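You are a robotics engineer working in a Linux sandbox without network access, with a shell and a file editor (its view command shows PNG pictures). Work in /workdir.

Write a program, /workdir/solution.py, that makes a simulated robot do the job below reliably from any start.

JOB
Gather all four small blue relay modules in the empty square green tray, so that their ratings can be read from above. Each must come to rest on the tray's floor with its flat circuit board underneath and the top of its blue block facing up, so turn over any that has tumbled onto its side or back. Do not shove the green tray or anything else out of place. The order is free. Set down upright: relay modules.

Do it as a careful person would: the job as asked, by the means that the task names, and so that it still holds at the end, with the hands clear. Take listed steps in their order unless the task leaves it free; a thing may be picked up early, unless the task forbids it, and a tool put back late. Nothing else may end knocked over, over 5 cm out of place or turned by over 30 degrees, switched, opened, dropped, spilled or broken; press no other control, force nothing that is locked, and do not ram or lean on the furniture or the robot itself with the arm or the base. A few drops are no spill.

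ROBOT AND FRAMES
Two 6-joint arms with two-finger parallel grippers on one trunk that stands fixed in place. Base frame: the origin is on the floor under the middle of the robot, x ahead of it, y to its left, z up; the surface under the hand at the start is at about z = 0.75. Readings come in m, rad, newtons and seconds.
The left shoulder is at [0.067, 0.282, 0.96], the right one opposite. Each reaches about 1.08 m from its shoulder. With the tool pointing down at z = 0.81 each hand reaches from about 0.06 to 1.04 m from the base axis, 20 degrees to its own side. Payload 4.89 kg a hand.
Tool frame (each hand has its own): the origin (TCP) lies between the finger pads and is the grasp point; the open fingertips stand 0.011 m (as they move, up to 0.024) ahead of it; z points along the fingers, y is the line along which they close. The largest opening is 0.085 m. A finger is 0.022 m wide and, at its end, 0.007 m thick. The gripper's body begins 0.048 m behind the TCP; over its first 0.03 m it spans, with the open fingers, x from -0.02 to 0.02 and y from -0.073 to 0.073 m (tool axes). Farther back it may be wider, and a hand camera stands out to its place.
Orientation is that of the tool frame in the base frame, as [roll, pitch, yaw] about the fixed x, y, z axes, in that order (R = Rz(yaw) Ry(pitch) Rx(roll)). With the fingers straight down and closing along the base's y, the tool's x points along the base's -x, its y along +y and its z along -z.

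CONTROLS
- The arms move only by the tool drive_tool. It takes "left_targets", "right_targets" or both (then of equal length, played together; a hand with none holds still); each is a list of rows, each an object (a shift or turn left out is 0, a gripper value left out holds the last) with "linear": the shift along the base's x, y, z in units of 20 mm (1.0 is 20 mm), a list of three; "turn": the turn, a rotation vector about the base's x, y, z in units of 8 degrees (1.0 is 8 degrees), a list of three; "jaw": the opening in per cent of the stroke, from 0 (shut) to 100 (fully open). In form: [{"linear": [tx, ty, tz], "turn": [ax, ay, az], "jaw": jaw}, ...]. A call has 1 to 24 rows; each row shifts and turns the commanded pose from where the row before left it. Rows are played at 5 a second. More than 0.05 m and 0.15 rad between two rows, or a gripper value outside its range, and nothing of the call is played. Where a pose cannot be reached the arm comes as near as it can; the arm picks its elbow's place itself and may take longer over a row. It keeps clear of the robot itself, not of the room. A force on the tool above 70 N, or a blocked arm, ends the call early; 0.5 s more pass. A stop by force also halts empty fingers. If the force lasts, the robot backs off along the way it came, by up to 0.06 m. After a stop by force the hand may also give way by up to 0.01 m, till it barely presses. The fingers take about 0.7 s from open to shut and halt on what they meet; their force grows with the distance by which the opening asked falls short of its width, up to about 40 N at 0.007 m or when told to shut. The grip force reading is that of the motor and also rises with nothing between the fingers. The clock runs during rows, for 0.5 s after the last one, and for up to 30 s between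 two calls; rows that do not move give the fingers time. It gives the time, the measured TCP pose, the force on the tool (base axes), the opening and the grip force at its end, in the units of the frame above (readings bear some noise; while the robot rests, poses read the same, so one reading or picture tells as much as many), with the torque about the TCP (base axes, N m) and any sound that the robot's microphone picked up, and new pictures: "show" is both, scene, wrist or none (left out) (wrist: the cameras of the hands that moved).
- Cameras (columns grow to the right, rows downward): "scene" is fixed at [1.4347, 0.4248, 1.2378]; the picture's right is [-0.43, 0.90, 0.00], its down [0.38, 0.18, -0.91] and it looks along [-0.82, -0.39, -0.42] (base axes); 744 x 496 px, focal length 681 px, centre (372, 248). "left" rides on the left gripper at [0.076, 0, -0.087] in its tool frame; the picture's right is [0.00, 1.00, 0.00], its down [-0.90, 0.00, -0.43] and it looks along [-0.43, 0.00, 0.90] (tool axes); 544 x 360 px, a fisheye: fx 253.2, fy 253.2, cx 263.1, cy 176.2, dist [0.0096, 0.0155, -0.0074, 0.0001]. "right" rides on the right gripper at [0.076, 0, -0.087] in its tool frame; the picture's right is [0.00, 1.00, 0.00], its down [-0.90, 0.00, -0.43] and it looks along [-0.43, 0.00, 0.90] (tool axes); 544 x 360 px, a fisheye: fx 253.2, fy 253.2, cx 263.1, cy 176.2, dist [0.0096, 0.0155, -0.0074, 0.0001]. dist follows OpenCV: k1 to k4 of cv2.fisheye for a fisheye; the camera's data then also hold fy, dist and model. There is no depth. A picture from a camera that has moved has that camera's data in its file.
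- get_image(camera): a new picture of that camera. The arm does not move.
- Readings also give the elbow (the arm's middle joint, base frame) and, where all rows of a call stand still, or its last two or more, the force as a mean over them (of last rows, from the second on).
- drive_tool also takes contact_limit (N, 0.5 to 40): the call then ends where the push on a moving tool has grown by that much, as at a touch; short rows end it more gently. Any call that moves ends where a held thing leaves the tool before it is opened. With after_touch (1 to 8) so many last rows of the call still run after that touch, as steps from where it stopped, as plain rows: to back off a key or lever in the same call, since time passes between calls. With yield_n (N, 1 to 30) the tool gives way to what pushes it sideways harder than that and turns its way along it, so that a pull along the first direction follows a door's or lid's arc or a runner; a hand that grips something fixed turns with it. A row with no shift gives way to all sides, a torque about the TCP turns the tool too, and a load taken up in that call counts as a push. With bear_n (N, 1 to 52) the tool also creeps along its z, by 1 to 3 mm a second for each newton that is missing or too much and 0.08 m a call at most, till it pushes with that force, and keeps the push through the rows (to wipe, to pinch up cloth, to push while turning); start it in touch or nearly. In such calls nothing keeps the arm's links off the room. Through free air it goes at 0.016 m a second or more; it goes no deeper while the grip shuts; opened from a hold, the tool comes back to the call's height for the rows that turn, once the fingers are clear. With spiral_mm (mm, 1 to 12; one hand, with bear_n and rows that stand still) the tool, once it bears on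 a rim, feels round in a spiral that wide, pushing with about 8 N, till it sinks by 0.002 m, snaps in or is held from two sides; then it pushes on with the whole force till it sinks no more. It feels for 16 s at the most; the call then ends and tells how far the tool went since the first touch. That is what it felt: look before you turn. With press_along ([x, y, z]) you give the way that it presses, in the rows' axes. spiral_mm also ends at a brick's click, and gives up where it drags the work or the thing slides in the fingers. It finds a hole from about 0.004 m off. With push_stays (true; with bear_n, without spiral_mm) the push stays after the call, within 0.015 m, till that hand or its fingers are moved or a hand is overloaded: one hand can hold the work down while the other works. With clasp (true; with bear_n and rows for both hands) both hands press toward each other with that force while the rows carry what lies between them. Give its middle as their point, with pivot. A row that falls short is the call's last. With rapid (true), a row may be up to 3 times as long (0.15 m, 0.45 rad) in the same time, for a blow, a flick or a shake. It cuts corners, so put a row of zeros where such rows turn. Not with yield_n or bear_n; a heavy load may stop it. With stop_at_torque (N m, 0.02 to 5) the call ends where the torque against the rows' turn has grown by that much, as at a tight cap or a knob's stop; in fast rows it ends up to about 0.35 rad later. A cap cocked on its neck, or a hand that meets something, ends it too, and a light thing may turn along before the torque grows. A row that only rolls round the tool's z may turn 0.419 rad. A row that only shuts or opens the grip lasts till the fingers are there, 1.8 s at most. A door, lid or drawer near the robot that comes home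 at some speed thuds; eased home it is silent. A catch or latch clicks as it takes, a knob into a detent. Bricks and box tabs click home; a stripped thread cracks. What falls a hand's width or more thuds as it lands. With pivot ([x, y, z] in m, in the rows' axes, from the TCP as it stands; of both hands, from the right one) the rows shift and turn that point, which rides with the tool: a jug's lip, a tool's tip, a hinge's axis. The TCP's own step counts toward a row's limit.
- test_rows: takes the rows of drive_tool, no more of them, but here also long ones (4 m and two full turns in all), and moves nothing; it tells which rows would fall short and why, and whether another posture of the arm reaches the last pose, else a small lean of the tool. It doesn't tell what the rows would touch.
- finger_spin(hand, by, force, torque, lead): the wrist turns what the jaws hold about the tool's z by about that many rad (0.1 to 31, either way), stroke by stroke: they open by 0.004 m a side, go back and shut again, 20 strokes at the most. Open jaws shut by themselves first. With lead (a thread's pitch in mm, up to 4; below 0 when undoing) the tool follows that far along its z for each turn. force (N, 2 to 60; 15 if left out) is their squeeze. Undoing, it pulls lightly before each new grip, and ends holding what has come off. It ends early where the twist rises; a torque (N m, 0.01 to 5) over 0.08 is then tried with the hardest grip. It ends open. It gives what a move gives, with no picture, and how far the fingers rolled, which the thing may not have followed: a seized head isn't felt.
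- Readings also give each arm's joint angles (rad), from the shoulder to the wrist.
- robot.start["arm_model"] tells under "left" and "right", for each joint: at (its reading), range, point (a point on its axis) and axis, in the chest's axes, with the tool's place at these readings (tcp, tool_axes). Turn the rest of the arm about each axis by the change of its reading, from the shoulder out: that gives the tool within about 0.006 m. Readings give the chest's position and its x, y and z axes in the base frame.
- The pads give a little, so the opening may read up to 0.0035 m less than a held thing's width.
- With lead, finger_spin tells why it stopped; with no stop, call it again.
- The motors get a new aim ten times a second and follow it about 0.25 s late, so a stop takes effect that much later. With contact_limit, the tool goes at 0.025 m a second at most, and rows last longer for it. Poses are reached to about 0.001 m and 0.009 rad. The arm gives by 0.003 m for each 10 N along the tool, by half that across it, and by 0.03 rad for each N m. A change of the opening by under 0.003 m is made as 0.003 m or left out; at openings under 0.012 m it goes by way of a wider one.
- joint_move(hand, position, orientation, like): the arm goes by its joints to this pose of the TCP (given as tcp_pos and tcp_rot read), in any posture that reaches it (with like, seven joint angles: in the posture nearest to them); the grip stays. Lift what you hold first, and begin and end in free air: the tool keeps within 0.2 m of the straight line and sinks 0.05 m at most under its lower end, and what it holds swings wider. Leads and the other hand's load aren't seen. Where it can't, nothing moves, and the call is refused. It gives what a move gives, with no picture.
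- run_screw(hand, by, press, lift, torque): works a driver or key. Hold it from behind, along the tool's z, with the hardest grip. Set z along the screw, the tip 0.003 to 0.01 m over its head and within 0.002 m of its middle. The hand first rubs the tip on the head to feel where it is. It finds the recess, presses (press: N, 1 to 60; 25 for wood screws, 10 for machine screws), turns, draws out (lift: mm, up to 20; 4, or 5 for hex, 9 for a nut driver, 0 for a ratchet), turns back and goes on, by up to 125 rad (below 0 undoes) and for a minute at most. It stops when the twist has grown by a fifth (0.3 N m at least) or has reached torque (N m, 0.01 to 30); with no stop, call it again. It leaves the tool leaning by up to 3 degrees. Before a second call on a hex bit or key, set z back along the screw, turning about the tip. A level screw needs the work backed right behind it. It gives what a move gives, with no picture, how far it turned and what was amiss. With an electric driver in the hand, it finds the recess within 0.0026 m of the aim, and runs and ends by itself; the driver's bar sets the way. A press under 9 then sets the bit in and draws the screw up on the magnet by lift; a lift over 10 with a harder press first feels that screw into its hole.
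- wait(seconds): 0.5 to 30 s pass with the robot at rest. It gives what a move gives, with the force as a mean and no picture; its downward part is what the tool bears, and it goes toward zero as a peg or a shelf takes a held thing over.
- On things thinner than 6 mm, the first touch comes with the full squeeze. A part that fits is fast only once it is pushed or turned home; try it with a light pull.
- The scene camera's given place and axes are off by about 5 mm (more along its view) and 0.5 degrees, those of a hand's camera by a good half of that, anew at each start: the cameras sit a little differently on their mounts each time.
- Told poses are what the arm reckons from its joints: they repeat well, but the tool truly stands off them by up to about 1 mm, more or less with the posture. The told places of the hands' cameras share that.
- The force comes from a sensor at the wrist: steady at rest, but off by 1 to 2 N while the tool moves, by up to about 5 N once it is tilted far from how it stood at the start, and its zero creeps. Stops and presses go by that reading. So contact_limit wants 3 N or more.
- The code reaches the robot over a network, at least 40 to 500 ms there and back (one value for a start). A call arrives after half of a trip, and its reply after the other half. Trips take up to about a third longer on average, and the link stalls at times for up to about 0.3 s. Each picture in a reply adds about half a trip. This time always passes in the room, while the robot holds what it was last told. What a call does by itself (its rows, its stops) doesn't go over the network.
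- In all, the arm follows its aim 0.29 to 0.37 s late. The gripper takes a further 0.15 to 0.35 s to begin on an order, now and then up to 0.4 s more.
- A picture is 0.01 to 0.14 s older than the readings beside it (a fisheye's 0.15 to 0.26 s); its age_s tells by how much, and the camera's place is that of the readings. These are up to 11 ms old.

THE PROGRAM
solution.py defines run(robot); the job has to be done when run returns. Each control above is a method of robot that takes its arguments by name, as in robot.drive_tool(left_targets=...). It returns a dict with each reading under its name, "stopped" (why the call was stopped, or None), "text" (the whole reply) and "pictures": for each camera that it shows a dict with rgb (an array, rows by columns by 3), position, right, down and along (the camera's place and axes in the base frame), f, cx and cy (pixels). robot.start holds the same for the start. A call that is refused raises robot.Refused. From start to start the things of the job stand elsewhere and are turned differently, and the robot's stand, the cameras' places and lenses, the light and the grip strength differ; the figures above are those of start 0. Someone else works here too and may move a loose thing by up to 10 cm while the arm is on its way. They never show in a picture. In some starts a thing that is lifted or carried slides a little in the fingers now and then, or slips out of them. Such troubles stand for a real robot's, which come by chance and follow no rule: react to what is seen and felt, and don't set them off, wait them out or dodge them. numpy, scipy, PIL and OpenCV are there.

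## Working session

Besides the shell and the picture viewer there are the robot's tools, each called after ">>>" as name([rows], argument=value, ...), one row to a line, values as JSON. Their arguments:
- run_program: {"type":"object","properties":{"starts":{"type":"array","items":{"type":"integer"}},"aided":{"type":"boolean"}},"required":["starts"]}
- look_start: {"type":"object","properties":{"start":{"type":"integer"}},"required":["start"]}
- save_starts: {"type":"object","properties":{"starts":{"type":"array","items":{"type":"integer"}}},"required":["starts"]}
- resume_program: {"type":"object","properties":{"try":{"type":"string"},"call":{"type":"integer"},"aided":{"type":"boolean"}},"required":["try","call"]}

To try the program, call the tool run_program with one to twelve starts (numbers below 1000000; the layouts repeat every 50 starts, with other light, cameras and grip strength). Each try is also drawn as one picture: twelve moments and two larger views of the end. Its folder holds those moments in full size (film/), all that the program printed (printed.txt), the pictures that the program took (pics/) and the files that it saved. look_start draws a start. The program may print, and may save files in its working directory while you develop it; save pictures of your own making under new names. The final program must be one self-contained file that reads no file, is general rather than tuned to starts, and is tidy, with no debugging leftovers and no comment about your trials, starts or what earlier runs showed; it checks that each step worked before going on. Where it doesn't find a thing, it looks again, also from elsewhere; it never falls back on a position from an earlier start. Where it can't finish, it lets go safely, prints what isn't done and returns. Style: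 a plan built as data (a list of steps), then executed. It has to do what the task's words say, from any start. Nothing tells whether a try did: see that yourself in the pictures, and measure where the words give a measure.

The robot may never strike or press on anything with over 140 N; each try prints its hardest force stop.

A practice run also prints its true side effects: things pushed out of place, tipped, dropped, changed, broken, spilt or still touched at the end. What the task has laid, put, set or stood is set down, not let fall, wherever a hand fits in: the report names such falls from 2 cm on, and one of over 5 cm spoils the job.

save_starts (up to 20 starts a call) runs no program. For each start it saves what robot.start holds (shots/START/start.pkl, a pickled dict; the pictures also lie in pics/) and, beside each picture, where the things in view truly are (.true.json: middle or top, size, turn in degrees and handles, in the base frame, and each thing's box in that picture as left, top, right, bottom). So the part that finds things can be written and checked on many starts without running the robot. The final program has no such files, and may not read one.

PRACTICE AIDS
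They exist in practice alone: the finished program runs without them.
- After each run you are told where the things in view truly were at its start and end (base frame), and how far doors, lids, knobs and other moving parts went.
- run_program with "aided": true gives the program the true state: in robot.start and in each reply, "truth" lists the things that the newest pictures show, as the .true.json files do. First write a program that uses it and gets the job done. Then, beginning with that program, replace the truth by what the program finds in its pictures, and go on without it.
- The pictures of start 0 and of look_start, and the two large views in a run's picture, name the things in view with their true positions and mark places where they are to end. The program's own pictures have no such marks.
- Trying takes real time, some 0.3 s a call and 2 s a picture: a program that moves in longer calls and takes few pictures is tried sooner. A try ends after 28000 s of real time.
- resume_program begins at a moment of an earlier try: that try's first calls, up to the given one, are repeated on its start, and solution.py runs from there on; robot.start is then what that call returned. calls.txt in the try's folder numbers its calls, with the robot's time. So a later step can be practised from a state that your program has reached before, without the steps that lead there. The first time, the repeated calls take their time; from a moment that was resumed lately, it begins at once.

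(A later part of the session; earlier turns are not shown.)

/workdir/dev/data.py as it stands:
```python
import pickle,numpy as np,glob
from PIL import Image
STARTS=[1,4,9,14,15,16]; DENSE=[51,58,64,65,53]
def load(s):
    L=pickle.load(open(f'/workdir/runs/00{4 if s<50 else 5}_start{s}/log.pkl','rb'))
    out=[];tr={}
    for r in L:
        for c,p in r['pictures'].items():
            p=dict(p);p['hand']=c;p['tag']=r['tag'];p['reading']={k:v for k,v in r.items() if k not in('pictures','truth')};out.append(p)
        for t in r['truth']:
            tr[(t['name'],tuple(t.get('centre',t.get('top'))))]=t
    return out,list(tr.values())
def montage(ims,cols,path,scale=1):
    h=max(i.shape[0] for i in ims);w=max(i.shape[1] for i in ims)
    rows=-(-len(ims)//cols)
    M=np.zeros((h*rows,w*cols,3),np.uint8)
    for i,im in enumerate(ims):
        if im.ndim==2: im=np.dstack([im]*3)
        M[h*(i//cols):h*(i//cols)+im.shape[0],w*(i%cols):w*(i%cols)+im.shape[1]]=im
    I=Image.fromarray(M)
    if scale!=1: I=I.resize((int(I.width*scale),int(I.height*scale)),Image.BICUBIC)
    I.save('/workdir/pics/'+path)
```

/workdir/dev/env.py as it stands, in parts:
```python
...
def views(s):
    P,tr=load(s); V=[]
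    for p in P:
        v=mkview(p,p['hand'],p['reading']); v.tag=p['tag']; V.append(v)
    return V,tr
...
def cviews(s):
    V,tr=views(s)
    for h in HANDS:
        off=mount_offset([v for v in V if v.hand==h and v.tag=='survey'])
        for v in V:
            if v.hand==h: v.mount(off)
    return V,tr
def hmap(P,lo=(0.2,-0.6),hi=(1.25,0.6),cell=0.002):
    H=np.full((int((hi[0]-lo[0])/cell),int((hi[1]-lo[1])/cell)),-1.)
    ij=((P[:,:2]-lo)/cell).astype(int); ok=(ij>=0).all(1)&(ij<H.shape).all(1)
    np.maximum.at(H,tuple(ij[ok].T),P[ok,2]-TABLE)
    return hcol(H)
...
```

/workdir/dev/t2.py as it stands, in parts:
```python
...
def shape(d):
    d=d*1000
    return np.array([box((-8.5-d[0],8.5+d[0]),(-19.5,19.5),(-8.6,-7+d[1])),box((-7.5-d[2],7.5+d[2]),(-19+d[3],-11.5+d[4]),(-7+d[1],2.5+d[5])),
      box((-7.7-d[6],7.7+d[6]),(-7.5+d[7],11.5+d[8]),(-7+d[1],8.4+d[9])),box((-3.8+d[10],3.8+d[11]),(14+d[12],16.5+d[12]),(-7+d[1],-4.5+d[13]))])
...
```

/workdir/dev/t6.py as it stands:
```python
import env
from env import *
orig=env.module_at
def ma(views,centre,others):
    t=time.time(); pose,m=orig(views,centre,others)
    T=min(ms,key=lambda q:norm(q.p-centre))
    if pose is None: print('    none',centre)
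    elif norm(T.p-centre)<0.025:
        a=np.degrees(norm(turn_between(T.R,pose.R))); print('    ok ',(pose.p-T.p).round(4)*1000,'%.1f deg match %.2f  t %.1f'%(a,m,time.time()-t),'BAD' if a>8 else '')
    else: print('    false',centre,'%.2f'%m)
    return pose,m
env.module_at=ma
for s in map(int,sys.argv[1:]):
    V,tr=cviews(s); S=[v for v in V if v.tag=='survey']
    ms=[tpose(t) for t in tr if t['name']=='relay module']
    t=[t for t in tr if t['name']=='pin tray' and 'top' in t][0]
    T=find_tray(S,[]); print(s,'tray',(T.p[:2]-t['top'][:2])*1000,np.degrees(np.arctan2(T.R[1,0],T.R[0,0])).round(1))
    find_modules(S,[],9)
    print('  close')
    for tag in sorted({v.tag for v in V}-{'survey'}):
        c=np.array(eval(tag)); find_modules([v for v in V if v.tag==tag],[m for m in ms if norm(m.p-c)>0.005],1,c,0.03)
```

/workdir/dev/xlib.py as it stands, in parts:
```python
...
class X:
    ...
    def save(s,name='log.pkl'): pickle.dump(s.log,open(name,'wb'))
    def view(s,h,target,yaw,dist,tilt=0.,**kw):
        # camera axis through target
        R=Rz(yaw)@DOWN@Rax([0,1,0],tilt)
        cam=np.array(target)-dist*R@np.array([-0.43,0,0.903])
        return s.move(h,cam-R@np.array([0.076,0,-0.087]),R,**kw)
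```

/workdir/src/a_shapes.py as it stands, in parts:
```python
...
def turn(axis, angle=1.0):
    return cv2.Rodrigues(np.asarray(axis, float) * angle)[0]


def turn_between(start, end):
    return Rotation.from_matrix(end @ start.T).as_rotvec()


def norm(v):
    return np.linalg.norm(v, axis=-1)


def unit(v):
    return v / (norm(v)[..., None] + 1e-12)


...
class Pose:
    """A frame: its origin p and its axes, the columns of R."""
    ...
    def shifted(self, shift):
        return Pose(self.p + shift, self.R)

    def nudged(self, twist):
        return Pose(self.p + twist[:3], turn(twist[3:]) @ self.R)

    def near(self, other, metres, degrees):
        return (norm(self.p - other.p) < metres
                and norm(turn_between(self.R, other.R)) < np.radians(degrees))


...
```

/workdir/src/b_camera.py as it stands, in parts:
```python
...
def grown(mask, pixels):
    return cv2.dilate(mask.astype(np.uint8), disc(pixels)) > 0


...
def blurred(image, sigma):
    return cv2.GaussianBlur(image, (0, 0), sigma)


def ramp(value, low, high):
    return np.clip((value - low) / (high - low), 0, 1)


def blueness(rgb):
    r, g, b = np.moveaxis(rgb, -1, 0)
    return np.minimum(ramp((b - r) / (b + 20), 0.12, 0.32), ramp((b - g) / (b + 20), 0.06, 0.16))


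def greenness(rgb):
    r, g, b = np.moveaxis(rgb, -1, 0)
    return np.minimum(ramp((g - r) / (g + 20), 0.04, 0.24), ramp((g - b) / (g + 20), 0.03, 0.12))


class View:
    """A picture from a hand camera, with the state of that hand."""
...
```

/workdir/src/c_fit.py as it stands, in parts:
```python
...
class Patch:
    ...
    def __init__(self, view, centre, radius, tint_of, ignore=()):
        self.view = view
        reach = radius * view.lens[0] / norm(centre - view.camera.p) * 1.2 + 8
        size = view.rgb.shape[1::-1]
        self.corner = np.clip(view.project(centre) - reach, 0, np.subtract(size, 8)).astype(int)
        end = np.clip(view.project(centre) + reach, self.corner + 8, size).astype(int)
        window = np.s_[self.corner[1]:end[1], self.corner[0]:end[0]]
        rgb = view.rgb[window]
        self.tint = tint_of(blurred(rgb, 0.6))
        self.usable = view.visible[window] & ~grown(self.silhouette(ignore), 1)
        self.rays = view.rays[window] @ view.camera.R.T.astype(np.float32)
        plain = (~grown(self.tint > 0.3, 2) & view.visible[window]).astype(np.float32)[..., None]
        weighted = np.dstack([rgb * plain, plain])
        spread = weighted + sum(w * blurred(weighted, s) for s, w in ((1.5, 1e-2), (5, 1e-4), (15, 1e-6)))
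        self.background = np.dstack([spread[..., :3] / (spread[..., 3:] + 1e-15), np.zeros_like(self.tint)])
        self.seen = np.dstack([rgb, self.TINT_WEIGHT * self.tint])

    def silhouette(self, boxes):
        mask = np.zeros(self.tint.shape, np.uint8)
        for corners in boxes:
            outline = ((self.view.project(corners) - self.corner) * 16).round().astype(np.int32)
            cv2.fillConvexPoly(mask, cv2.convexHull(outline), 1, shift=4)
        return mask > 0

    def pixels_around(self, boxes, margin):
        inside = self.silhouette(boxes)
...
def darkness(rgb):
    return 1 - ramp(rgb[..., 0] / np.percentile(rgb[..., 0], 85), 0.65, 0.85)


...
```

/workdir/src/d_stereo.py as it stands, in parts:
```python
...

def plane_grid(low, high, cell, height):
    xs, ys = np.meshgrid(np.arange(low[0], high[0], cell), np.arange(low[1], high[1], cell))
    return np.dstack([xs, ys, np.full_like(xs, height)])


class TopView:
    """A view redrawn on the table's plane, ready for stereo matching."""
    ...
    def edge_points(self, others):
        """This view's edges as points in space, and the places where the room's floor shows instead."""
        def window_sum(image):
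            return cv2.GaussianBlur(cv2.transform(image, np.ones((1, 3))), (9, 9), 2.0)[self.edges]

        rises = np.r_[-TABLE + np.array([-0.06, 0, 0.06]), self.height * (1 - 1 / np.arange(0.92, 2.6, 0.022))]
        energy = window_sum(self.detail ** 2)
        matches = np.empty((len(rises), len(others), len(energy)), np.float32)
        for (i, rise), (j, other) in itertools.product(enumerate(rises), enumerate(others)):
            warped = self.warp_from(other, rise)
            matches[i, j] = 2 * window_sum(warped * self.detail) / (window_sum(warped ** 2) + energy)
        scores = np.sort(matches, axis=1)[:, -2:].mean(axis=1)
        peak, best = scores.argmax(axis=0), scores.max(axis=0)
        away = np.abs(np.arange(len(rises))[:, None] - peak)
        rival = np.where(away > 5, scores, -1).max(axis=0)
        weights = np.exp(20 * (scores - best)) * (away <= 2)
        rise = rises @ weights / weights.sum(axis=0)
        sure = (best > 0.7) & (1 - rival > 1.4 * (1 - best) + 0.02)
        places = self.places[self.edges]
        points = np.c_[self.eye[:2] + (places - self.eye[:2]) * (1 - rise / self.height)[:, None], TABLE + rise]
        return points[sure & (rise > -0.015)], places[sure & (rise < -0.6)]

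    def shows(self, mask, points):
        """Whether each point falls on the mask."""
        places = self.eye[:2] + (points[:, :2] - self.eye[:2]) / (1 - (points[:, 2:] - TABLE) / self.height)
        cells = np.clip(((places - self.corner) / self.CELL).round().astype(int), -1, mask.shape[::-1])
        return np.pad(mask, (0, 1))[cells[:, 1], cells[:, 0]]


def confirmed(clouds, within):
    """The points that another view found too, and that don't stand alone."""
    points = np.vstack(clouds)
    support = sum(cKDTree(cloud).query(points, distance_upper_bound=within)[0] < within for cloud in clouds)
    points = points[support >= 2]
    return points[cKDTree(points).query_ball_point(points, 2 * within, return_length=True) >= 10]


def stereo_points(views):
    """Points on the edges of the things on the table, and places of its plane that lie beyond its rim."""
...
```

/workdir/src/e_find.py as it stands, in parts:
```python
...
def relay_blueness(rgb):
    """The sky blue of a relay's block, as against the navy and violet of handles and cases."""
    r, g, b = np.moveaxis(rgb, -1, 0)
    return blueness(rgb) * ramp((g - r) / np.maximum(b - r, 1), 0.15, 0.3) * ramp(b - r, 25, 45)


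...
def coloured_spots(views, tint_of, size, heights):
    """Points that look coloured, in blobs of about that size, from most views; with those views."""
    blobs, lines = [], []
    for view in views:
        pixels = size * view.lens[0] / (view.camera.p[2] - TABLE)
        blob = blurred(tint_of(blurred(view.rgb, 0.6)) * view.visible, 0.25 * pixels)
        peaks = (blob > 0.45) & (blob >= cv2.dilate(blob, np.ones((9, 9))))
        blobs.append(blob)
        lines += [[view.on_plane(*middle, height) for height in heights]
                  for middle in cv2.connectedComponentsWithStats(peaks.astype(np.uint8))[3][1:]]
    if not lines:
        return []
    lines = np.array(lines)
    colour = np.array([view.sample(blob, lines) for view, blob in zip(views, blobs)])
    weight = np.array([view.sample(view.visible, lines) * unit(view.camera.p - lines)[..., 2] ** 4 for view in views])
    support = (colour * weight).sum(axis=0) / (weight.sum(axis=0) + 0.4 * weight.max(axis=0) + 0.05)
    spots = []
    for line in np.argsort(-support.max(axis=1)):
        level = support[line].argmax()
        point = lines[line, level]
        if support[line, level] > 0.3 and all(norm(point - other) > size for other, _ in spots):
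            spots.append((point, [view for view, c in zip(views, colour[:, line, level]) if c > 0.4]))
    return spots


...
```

```bash
cd /workdir && python - <<'E'
import re
def sub(f,a,b):
    s=open(f).read(); assert s.count(a)==1,(f,a,s.count(a)); open(f,'w').write(s.replace(a,b))
sub('src/b_camera.py','''def blueness(rgb):
    r, g, b = np.moveaxis(rgb, -1, 0)
    return np.minimum(ramp((b - r) / (b + 20), 0.12, 0.32), ramp((b - g) / (b + 20), 0.06, 0.16))


def greenness(rgb):
    r, g, b = np.moveaxis(rgb, -1, 0)
    return np.minimum(ramp((g - r) / (g + 20), 0.04, 0.24), ramp((g - b) / (g + 20), 0.03, 0.12))
''','''def blueness(rgb):
    """Like the other tints: 0 for grey, 1 or more for the colour, and below 0 for its opposites."""
    r, g, b = np.moveaxis(rgb, -1, 0)
    return np.minimum(b - r, 3 * (b - g) + 15) / 40


def greenness(rgb):
    r, g, b = np.moveaxis(rgb, -1, 0)
    return np.minimum(g - r, 2 * (g - b)) / 40
''')
sub('src/c_fit.py','''        self.tint = tint_of(blurred(rgb, 0.6))
        self.usable = view.visible[window] & ~grown(self.silhouette(ignore), 1)
        self.rays = view.rays[window] @ view.camera.R.T.astype(np.float32)
        plain = (~grown(self.tint > 0.3, 2) & view.visible[window]).astype(np.float32)[..., None]
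        weighted = np.dstack([rgb * plain, plain])
        spread = weighted + sum(w * blurred(weighted, s) for s, w in ((1.5, 1e-2), (5, 1e-4), (15, 1e-6)))
        self.background = np.dstack([spread[..., :3] / (spread[..., 3:] + 1e-15), np.zeros_like(self.tint)])
        self.seen = np.dstack([rgb, self.TINT_WEIGHT * self.tint])

    def silhouette(self, boxes):
        mask = np.zeros(self.tint.shape, np.uint8)
''','''        self.rays = view.rays[window] @ view.camera.R.T.astype(np.float32)
        self.usable = view.visible[window] & ~grown(self.silhouette(ignore), 1)
        tint = tint_of(blurred(rgb, 0.6))
        plain = (~grown(blurred(tint, 0.8) > 0.4, 2) & view.visible[window]).astype(np.float32)[..., None]
        weighted = np.dstack([rgb * plain, plain])
        spread = weighted + sum(w * blurred(weighted, s) for s, w in ((1.5, 1e-2), (5, 1e-4), (15, 1e-6)))
        background = spread[..., :3] / (spread[..., 3:] + 1e-15)
        ambient = np.minimum(tint_of(background), 0.5)
        self.tint = ramp((tint - ambient) / (1 - ambient), 0.3, 0.7) * (1 - plain[..., 0])
        self.background = np.dstack([background, np.zeros_like(tint)])
        self.seen = np.dstack([rgb, self.TINT_WEIGHT * self.tint])

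    def silhouette(self, boxes):
        mask = np.zeros(self.rays.shape[:2], np.uint8)
''')
sub('src/c_fit.py','''    return 1 - ramp(rgb[..., 0] / np.percentile(rgb[..., 0], 85), 0.65, 0.85)''','''    return 2.5 * (0.95 - rgb[..., 0] / (np.percentile(rgb[..., 0], 85) + 1))''')
sub('src/e_find.py','''    return blueness(rgb) * ramp((g - r) / np.maximum(b - r, 1), 0.15, 0.3) * ramp(b - r, 25, 45)''','''    return blueness(rgb) * ramp((g - r) / np.maximum(b - r, 1), 0.15, 0.3)''')
sub('src/e_find.py','''blob = blurred(tint_of(blurred(view.rgb, 0.6)) * view.visible, 0.25 * pixels)''','''blob = blurred(ramp(tint_of(blurred(view.rgb, 0.6)), 0.45, 0.95) * view.visible, 0.25 * pixels)''')
E
cat > dev/sub.py <<'E'
def sub(f,a,b):
    f='/workdir/src/'+f
    import glob
    f=glob.glob(f+'*')[0]
    s=open(f).read(); assert s.count(a)==1,(f,a,s.count(a)); open(f,'w').write(s.replace(a,b))
E
cd dev; (OMP_NUM_THREADS=1 python t6.py 51 58 53 > o1 &  OMP_NUM_THREADS=1 python t6.py 64 65 > o2; wait); cat o1 o2; cat t4.py
```

```text
51 tray [0.7413 0.0864] 45.0
    ok  [-1.9 -0.3 -1.1] 1.0 deg match 0.76  t 1.7 
    ok  [ 1.2  0.7 -0.4] 0.5 deg match 0.93  t 1.7 
    ok  [-0.2 -0.7 -1.7] 0.9 deg match 0.86  t 1.7 
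    ok  [-1.  -0.3 -1.7] 0.4 deg match 0.89  t 1.6 
    false [ 0.6741 -0.4429  0.81  ] 0.42
    false [ 0.6729 -0.4605  0.816 ] 0.42
    false [ 0.6688 -0.5697  0.759 ] 0.67
    false [ 0.6775 -0.4267  0.801 ] 0.42
    false [1.1669 0.9654 0.759 ] 0.39
    false [ 0.6762 -0.4025  0.789 ] 0.47
    false [1.1991 1.0094 0.759 ] 0.37
  close
    ok  [ 0.8  0.2 -0.7] 0.4 deg match 0.93  t 1.4 
    ok  [0.8 0.4 0.5] 0.2 deg match 0.89  t 1.4 
    ok  [ 0.6  0.2 -0. ] 0.5 deg match 0.93  t 1.3 
    ok  [-1.3 -0.6  0. ] 0.3 deg match 0.84  t 1.3 
58 tray [0.7435 0.1509] 44.9
    ok  [ 0.2  0.4 -0.1] 0.5 deg match 0.82  t 1.7 
    ok  [0.2 1.  0.5] 0.0 deg match 0.95  t 1.7 
    ok  [-0.3 -0.9  0.7] 0.6 deg match 0.90  t 1.7 
    ok  [ 1.5 -0.5 -0.3] 0.4 deg match 0.91  t 1.7 
    false [ 0.5688 -0.4094  0.81  ] 0.41
    false [ 0.5645 -0.5317  0.759 ] 0.60
    false [ 0.5705 -0.3932  0.801 ] 0.41
    false [1.1353 0.9865 0.759 ] 0.39
    false [1.156  1.0249 0.759 ] 0.41
    false [1.1534 0.9549 0.759 ] 0.39
    false [1.1924 0.9867 0.759 ] 0.38
    none [ 0.5712 -0.3765  0.789 ]
    false [ 0.8246 -0.2684  0.804 ] 0.50
    false [ 0.5728 -0.3526  0.78  ] 0.46
  close
    ok  [ 0.6  0.2 -0.8] 0.0 deg match 0.94  t 1.3 
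    ok  [-0.  -1.1 -0.2] 0.7 deg match 0.90  t 1.4 
    ok  [ 1.2 -0.2 -0.8] 0.0 deg match 0.90  t 1.3 
    ok  [ 0.3  0.8 -0.2] 0.2 deg match 0.85  t 1.3 
53 tray [-1.0815  1.41  ] 45.1
    ok  [-0.3  0.6 -1.5] 0.4 deg match 0.81  t 1.7 
    ok  [-0.6  1.1 -0.4] 0.3 deg match 0.95  t 1.7 
    ok  [-0.5  0.2 -0.6] 0.3 deg match 0.92  t 1.8 
    ok  [-0.4  1.2 -0.9] 0.5 deg match 0.94  t 1.8 
    false [ 0.6337 -0.5312  0.759 ] 0.68
    none [ 0.6387 -0.4088  0.81  ]
    none [ 0.637  -0.4275  0.816 ]
    false [0.9493 0.6809 0.897 ] 0.57
    none [ 0.6393 -0.3953  0.798 ]
    none [1.0555 0.7917 0.807 ]
    false [1.1541 0.9876 0.759 ] 0.40
    false [1.1812 1.0266 0.759 ] 0.37
    false [1.1038 0.829  0.759 ] 0.40
    none [ 0.6403 -0.3725  0.792 ]
    false [0.8065 0.0074 0.804 ] 0.62
    false [0.8486 0.0503 0.813 ] 0.57
  close
    ok  [-0.3  0.7 -1. ] 0.2 deg match 0.93  t 1.3 
    ok  [-0.2 -0.3 -0.4] 0.4 deg match 0.90  t 1.3 
    ok  [-0.2  0.4  0.4] 0.0 deg match 0.95  t 1.3 
    ok  [-0.7  0.9  0.3] 0.7 deg match 0.86  t 1.3 
64 tray [-1.3507 -0.0442] 44.7
    ok  [-1.2 -0.7 -0.4] 0.1 deg match 0.76  t 1.8 
    ok  [ 0.   0.2 -1.5] 0.1 deg match 0.93  t 1.6 
    ok  [-1.4 -0.6  0.1] 0.4 deg match 0.89  t 1.7 
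    false [ 0.6737 -0.4404  0.81  ] 0.46
    false [ 0.668  -0.5689  0.759 ] 0.68
    ok  [-1.6 -1.2 -0.1] 1.0 deg match 0.92  t 1.6 
    false [ 0.6729 -0.4639  0.816 ] 0.43
    false [ 0.6986 -0.8274  0.789 ] 0.54
    false [0.88   0.0129 0.813 ] 0.57
    false [ 0.6906 -0.7712  0.828 ] 0.53
    false [ 0.6751 -0.4219  0.798 ] 0.47
    false [0.8932 0.024  0.816 ] 0.59
    false [ 0.8377 -0.0313  0.798 ] 0.61
    false [ 0.7414 -0.8566  0.774 ] 0.51
    false [0.8821 0.0098 0.795 ] 0.61
    false [ 0.8302 -0.0302  0.816 ] 0.59
  close
    ok  [-0.4  0.9 -0.4] 0.3 deg match 0.95  t 1.4 
    ok  [-1.1  0.6  0.3] 0.9 deg match 0.88  t 1.4 
    ok  [-0.8 -0.2 -0.2] 0.6 deg match 0.85  t 1.4 
    ok  [-0.7 -0.5  0.1] 0.7 deg match 0.96  t 1.3 
65 tray [-0.7085 -0.4705] 45.0
    ok  [-0.7 -0.2 -0.5] 0.4 deg match 0.84  t 1.7 
    ok  [-0.9 -0.3 -0.6] 0.5 deg match 0.90  t 1.7 
    ok  [-0.4  0.4  0.3] 0.2 deg match 0.95  t 1.7 
    ok  [-1.1 -0.2 -1. ] 0.2 deg match 0.93  t 1.7 
    false [ 0.5983 -0.4962  0.759 ] 0.64
    none [ 0.603  -0.3788  0.813 ]
    none [ 0.6015 -0.3986  0.816 ]
    none [ 0.6033 -0.3657  0.801 ]
    none [ 0.6023 -0.4195  0.807 ]
    none [ 0.605 -0.345  0.795]
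    false [0.9479 0.1901 0.792 ] 0.63
  close
    ok  [-0.8  0.4 -0.7] 0.7 deg match 0.95  t 1.4 
    ok  [-1.2 -0.3 -0.4] 0.5 deg match 0.90  t 1.4 
    ok  [-1.3  0.2 -0.9] 0.2 deg match 0.94  t 1.4 
    ok  [-0.4 -0.2 -0.4] 0.7 deg match 0.86  t 1.5 
from env import *
import copy
M=pickle.load(open('mounts.pkl','rb'))
def darkness(rgb):
    return 1-ramp(rgb[...,0]/np.percentile(rgb[...,0],85),0.65,0.85)
ims=[];E=[]
for s in STARTS:
    V,tr=views(s)
    for h in HANDS:
        vs=[v for v in V if v.hand==h and v.tag=='survey']
        v=copy.copy(vs[0]); v.rgb=np.percentile([w.rgb for w in vs],85,axis=0).astype(np.float32); v.visible=np.ones_like(v.visible)
        fb=finger_boxes(v.opening); sh=np.array([fb[1],fb[2],fb[6],fb[7]])
        pose=v.tool
        for it in range(3):
            P=[Patch(v,pose(np.array([0.011,sg*0.046,0.006])),0.006,darkness) for sg in(-1,1)]
            pose,g=fit_pose(P,sh,pose,ANY_WAY[:3],12)
        off=v.tool.R.T@(v.tool.p-pose.p)
        a=M[s,h]; true=v.told@Pose(a[:3],turn(a[3:])); pt=v.tool(np.array([0.005,0,0.008]))
        eff=v.tool.R.T@(pt-(v.told@true.inverse())(pt))
        print(s,h,off*1000,(off-eff)*1000,int(g)); E.append(off-eff)
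        if h=='left' or s<10: ims+=[crop(v,pose(np.array([0.011,sg*0.046,0.006])),32,4,pose,sh) for sg in(-1,1)]
print(np.mean(E,0)*1000,np.std(E,0)*1000)
montage(ims,6,'a.png')
```

```bash
cd /workdir/dev && python - <<'E'
from sub import sub
sub('d_','''        """This view's edges as points in space, and the places where the room's floor shows instead."""''','''        """This view's edges as points in space, without those that lie on the room's floor."""''')
sub('d_','''        return points[sure & (rise > -0.015)], places[sure & (rise < -0.6)]''','''        return points[sure & (rise > 0.003)]''')
s=open('/workdir/src/d_stereo.py').read()
s=s[:s.index('def confirmed(')]+'''def stereo_points(tops):
    """Points on the edges of the things that stand on the table, as far as several views agree on them."""
    clouds = [top.edge_points(sorted(tops, key=lambda other: norm(other.eye - top.eye))[1:5]) for top in tops]
    points = np.vstack(clouds)
    support = sum(np.isfinite(cKDTree(cloud).query(points, distance_upper_bound=3 * MM)[0]) for cloud in clouds)
    points = points[support >= 2]
    in_view = sum(top.shows(top.valid, points) for top in tops)
    on_edge = sum(top.shows(grown(top.edges, 2), points) for top in tops)
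    points = points[(on_edge >= 0.55 * in_view) & (points[:, 2] > TABLE + 6 * MM)]
    return points[cKDTree(points).query_ball_point(points, 6 * MM, return_length=True) >= 10]


def bare_table(tops):
    """Where on the map the table's faint grain, and nothing else, shows alike in the views."""
    sums = 0
    for top in tops:
        grain = top.detail.mean(axis=2)
        layers = np.dstack([grain, grain ** 2, np.ones_like(grain)]) * (top.valid & ~grown(abs(grain) > 0.08, 5))[..., None]
        placing = np.c_[top.CELL * np.eye(2), top.corner - MAP_CORNER] / (2 * MM)
        sums = sums + cv2.warpAffine(layers, placing, (MAP_SIZE[0] // 2, MAP_SIZE[1] // 2))
    total, squares, count = np.moveaxis(sums, -1, 0)
    likeness = blurred(total ** 2 - squares, 6) / (blurred(np.maximum(count - 1, 1) * squares, 6) + 1e-9)
    return likeness, count
'''
s=s.replace('''def plane_grid(''','''MAP_CORNER, MAP_SIZE = np.array([0.0, -0.8]), (1400, 1600)  # one cell is a millimetre


def plane_grid(''')
open('/workdir/src/d_stereo.py','w').write(s)
E
cat > t5.py <<'E'
from env import *
ims=[]
for s in map(int,sys.argv[2:]):
    V,tr=cviews(s); t=time.time()
    tops=[TopView(v) for v in V if v.tag=='survey']
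    L,C=bare_table(tops)
    P=stereo_points(tops); print(time.time()-t,len(P)); ims.append(hmap(P)); np.save(f'cloud{s}.npy',P)
    im=cv2.applyColorMap((np.clip(L,0,1)*255).astype(np.uint8),cv2.COLORMAP_TURBO)[...,::-1].copy(); im[C<2.5]=255
    ims.append(im.transpose(1,0,2)[100:625,100:700])
montage(ims,2,sys.argv[1],1.25)
E
(OMP_NUM_THREADS=1 python t5.py a.png 51 58 &  OMP_NUM_THREADS=1 python t5.py b.png 64 65; wait)
```

```text
30.974912643432617 81071
31.894862174987793 100458
30.989896059036255 76246
31.91870427131653 95927
```

View /workdir/pics/a.png

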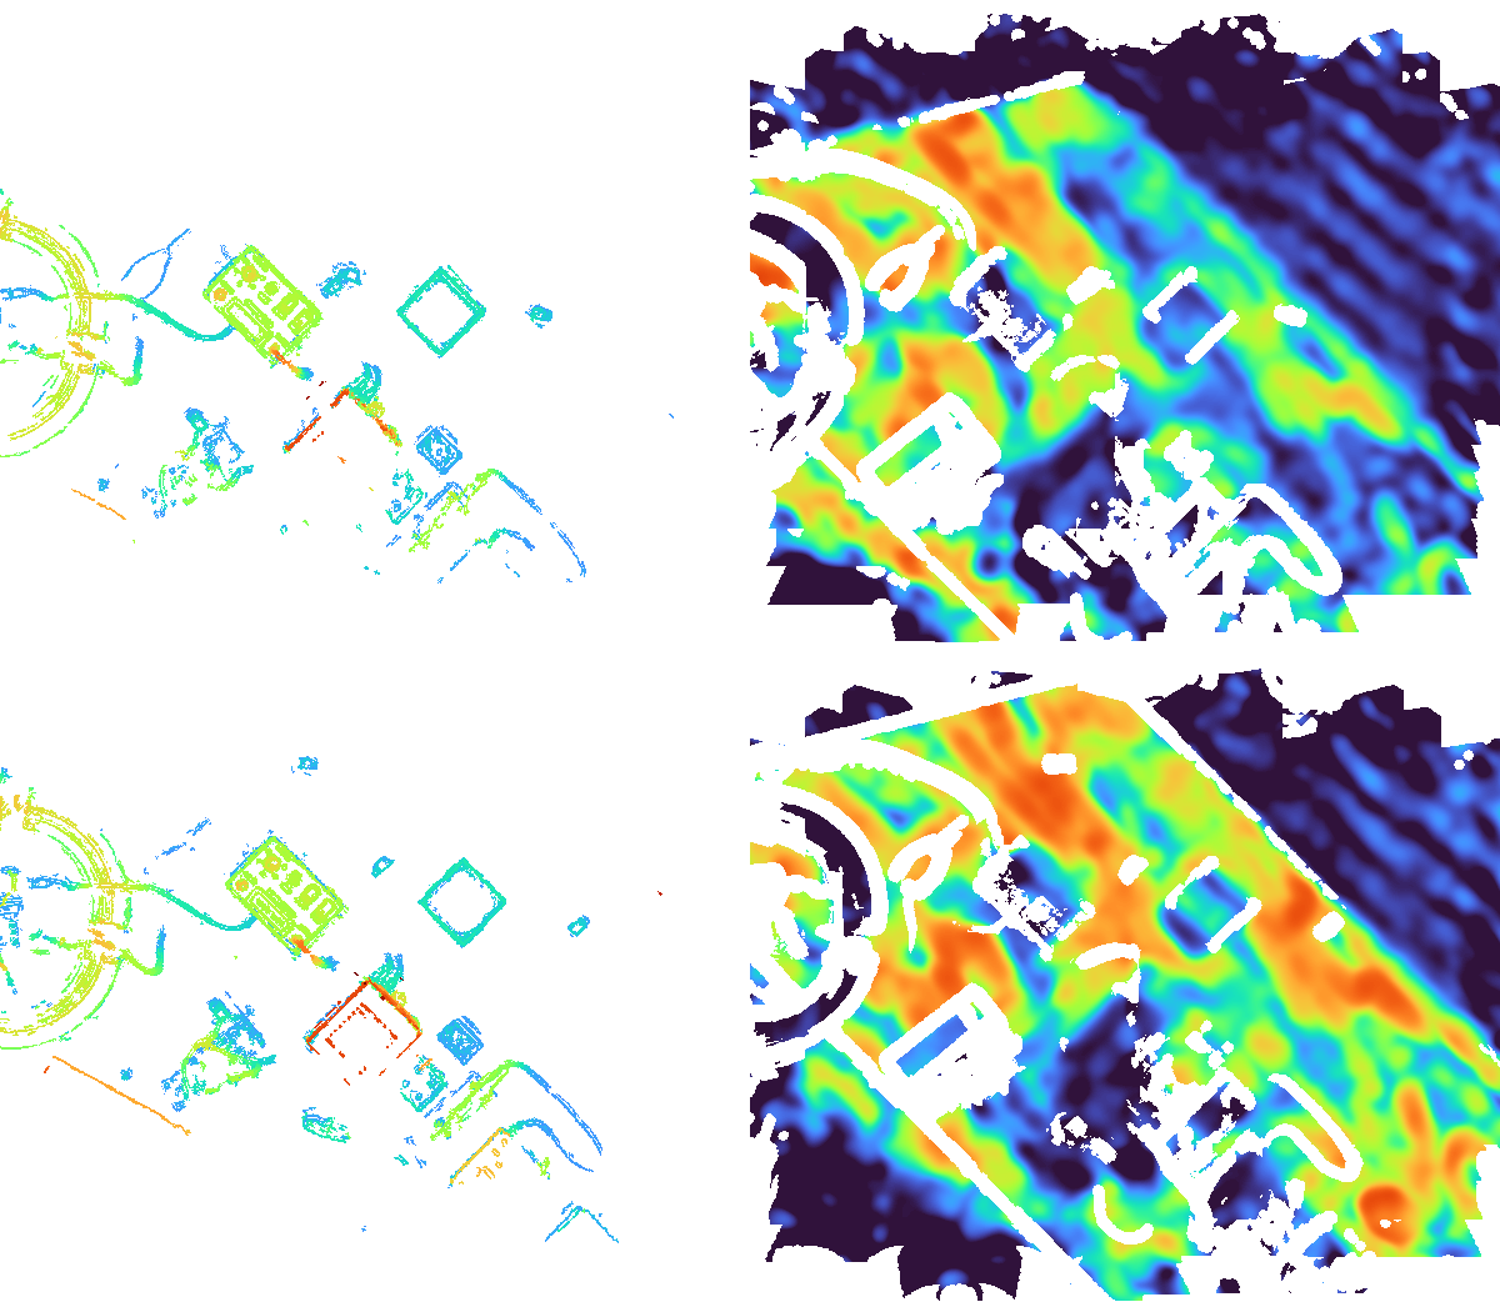

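```bash
cd /workdir && cat > src/f_arms.py <<'E'


# ---------------------------------------------------------------------------- arms

SHOULDERS = {"left": np.array([0.06, 0.42, 0.96]), "right": np.array([0.06, -0.42, 0.96])}
UPPER_ARM, FOREARM, WRIST_OFFSET, WRIST_LINK, TOOL_LENGTH = 0.425, 0.392, 0.134, 0.1, 0.242
WIDE_OPEN = 0.085


class Setback(Exception):
    """A step didn't work out, so the rest of its plan is void."""


class Posture:
    """How an arm stands with its TCP at a point and its fingers along a direction."""

    def __init__(self, hand, point, along):
        self.shoulder, self.point, self.along = SHOULDERS[hand], point, along
        wrist = point - TOOL_LENGTH * along
        way, offset = wrist - self.shoulder, -np.sign(self.shoulder[1]) * WRIST_OFFSET
        heading = np.arctan2(way[1], way[0]) - np.arcsin(offset / max(norm(way[:2]), WRIST_OFFSET))
        self.hinge = np.array([-np.sin(heading), np.cos(heading), 0])
        self.inward = unit(np.cross(self.hinge, along))
        self.wrist_joints = np.cumsum([wrist, WRIST_LINK * self.inward, -offset * self.hinge], axis=0)
        self.stretch = norm(self.wrist_joints[-1] - self.shoulder)

    def reaches(self):
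        return 0.2 < self.stretch < UPPER_ARM + FOREARM - 6 * MM

    def elbow(self):
        cosine = (UPPER_ARM ** 2 + self.stretch ** 2 - FOREARM ** 2) / (2 * UPPER_ARM * self.stretch)
        raised = turn(self.hinge, -np.arccos(min(cosine, 1)))
        return self.shoulder + UPPER_ARM * raised @ unit(self.wrist_joints[-1] - self.shoulder)

    def roll(self, R):
        """The angle of the last joint, which can't turn past half a turn either way."""
        return np.arctan2(np.cross(self.inward, R[:, 0]) @ self.along, self.inward @ R[:, 0])

    def tool(self, roll):
        x = turn(self.along, roll) @ self.inward
        return Pose(self.point, np.column_stack([x, np.cross(self.along, x), self.along]))


def posture_at(hand, tool):
    return Posture(hand, tool.p, tool.R[:, 2])


def line(hand, start, end, step=0.04):
    """Poses along a straight line; the hand turns the way round that its last joint allows."""
    ends = np.array([np.r_[tool.p, tool.R[:, 2], posture_at(hand, tool).roll(tool.R)] for tool in (start, end)])
    for count in range(int(norm(end.p - start.p) / step) + 1, 200):
        poses = [Posture(hand, state[:3], unit(state[3:6])).tool(state[6]) for state in np.linspace(*ends, count + 1)]
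        if all(one.near(other, 0.05, 8) for one, other in zip(poses, poses[1:])):
            return poses[1:]
    raise Setback(f"the {hand} wrist can't turn that way")


class Arms:
    """Drives the arms along lists of poses and keeps their latest readings."""

    def __init__(self, robot):
        self.robot, self.reply = robot, robot.start
        self.aims = {hand: self.tool(hand) for hand in HANDS}

    def tool(self, hand):
        return Pose(np.array(self.reply[f"{hand}_tcp_pos"], float),
                    Rotation.from_euler("xyz", self.reply[f"{hand}_tcp_rot"]).as_matrix())

    def opening(self, hand):
        return float(np.clip(self.reply[f"{hand}_gripper_width"], 0, WIDE_OPEN))

    def call(self, **arguments):
        try:
            self.reply = self.robot.drive_tool(**arguments)
        except self.robot.Refused as refusal:
            raise Setback(f"a move was refused: {refusal}") from refusal

    def follow(self, paths, **options):
        """Lead each hand through its poses. Returns False if a call was stopped on the way."""
        length = max(len(path) for path in paths.values())
        for first in range(0, length, 24):
            targets, ends = {}, {}
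            for hand, path in paths.items():
                poses = [self.aims[hand], *(path + path[-1:] * length)[first:min(first + 24, length)]]
                ends[hand] = poses[-1]
                targets[f"{hand}_targets"] = [{"linear": ((after.p - before.p) / 0.02).tolist(),
                                               "turn": (np.degrees(turn_between(before.R, after.R)) / 8).tolist()}
                                              for before, after in zip(poses, poses[1:])]
            self.call(**targets, **options)
            for hand, end in ends.items():
                # Rows add to the robot's own aim, which is told nowhere: keep the copy near the readings.
                tool = self.tool(hand)
                lag = np.r_[end.p - tool.p, turn_between(tool.R, end.R)]
                arrived = not self.reply["stopped"] and tool.near(end, 5 * MM, 3)
                self.aims[hand] = tool.nudged(0.6 * lag) if arrived else tool
            if self.reply["stopped"]:
                return False
        return True

    def move(self, hand, goal, step=0.04, **options):
        return self.follow({hand: line(hand, self.aims[hand], goal, step)}, **options)

    def set_jaw(self, hand, opening):
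        self.call(**{f"{hand}_targets": [{"jaw": float(np.clip(100 * opening / WIDE_OPEN, 0, 100))}]})

    def look(self, hand):
        picture = self.robot.get_image(camera=hand)["pictures"][hand]
        return View(picture, hand, self.tool(hand), self.opening(hand))
E
cat > dev/rec.py <<'E'


# ---- development recorder
import pickle as _pickle, time as _time, traceback as _tb
_LOG = []
class _Rec:
    def __init__(s, r): s.r = r; s.start = r.start; s.Refused = r.Refused; s.log = [('start', {}, _plain(r.start))]; s.t = 0
    def __getattr__(s, n):
        f = getattr(s.r, n)
        def g(**k):
            rep = f(**k); s.log.append((n, k, _plain(rep))); s.t = rep.get('time_s', s.t); return rep
        return g
def _plain(r):
    r = dict(r); r['pictures'] = {c: dict(p) for c, p in (r.get('pictures') or {}).items()}; return r
_real_run = run
def run(robot):
    global _R
    _R = _Rec(robot); t = _time.process_time()
    try: _real_run(_R)
    finally:
        _pickle.dump(_R.log, open('log.pkl', 'wb'))
        open('notes.txt', 'w').write('\n'.join(_LOG) + '\ncpu %.0f\n' % (_time.process_time() - t))
E
cat > dev/e5.py <<'E'

def run(robot):
    arms=Arms(robot)
    def go(goals):
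        arms.follow({h:line(h,arms.aims[h],g)+[g] for h,g in goals.items()})
        for h,g in goals.items():
            t=arms.tool(h); _LOG.append('%s %s %s %.2f %s'%(h,g.p.round(3),((t.p-g.p)*1000).round(1),np.degrees(norm(turn_between(t.R,g.R))),arms.reply['stopped'])); arms.look(h)
    for lane,y in enumerate((0.47,0.29,0.11)):
        for i,x in enumerate(np.linspace(0.44,0.86,7)[::(-1)**lane]):
            yy=y+0.025*(-1)**i
            g={}
            for h,dy,a in (('left',0,-1),('right',-0.54,1)):
                p=Pose(np.array([x,yy+dy,0.98]),turn(Z,a*np.pi/2)@POINTING_DOWN)
                while not posture_at(h,p).reaches(): p=p.shifted(-0.005*X)
                g[h]=p
            go(g)
E
cat > dev/build.sh <<'E'
#!/bin/bash
cd /workdir; cat src/[a-y]_*.py > solution.py; for f in "$@"; do cat dev/$f.py >> solution.py; done; python -m py_compile solution.py; rm -rf __pycache__
E
chmod +x dev/build.sh; dev/build.sh e5 rec; cd dev; python - <<'E'
from env import *
t=Pose(np.array([0.6376, 0.3164, 1.0247]),POINTING_DOWN); p=posture_at('left',t); print(p.elbow(),p.roll(t.R),p.tool(p.roll(t.R)).R)
t=Pose(np.array([0.6801, -0.2541, 1.0513]),POINTING_DOWN); p=posture_at('right',t); print(p.elbow(),p.roll(t.R))
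print((turn(Z,-np.pi/2)@POINTING_DOWN)[:,0])
E
```

```text
[0.1543 0.425  1.3744] 0.052907233793049825 [[-1.  0.  0.]
 [ 0.  1.  0.]
 [ 0.  0. -1.]]
[ 0.2014 -0.4128  1.3607] 0.0511161298163225
[-0.  1.  0.]
```

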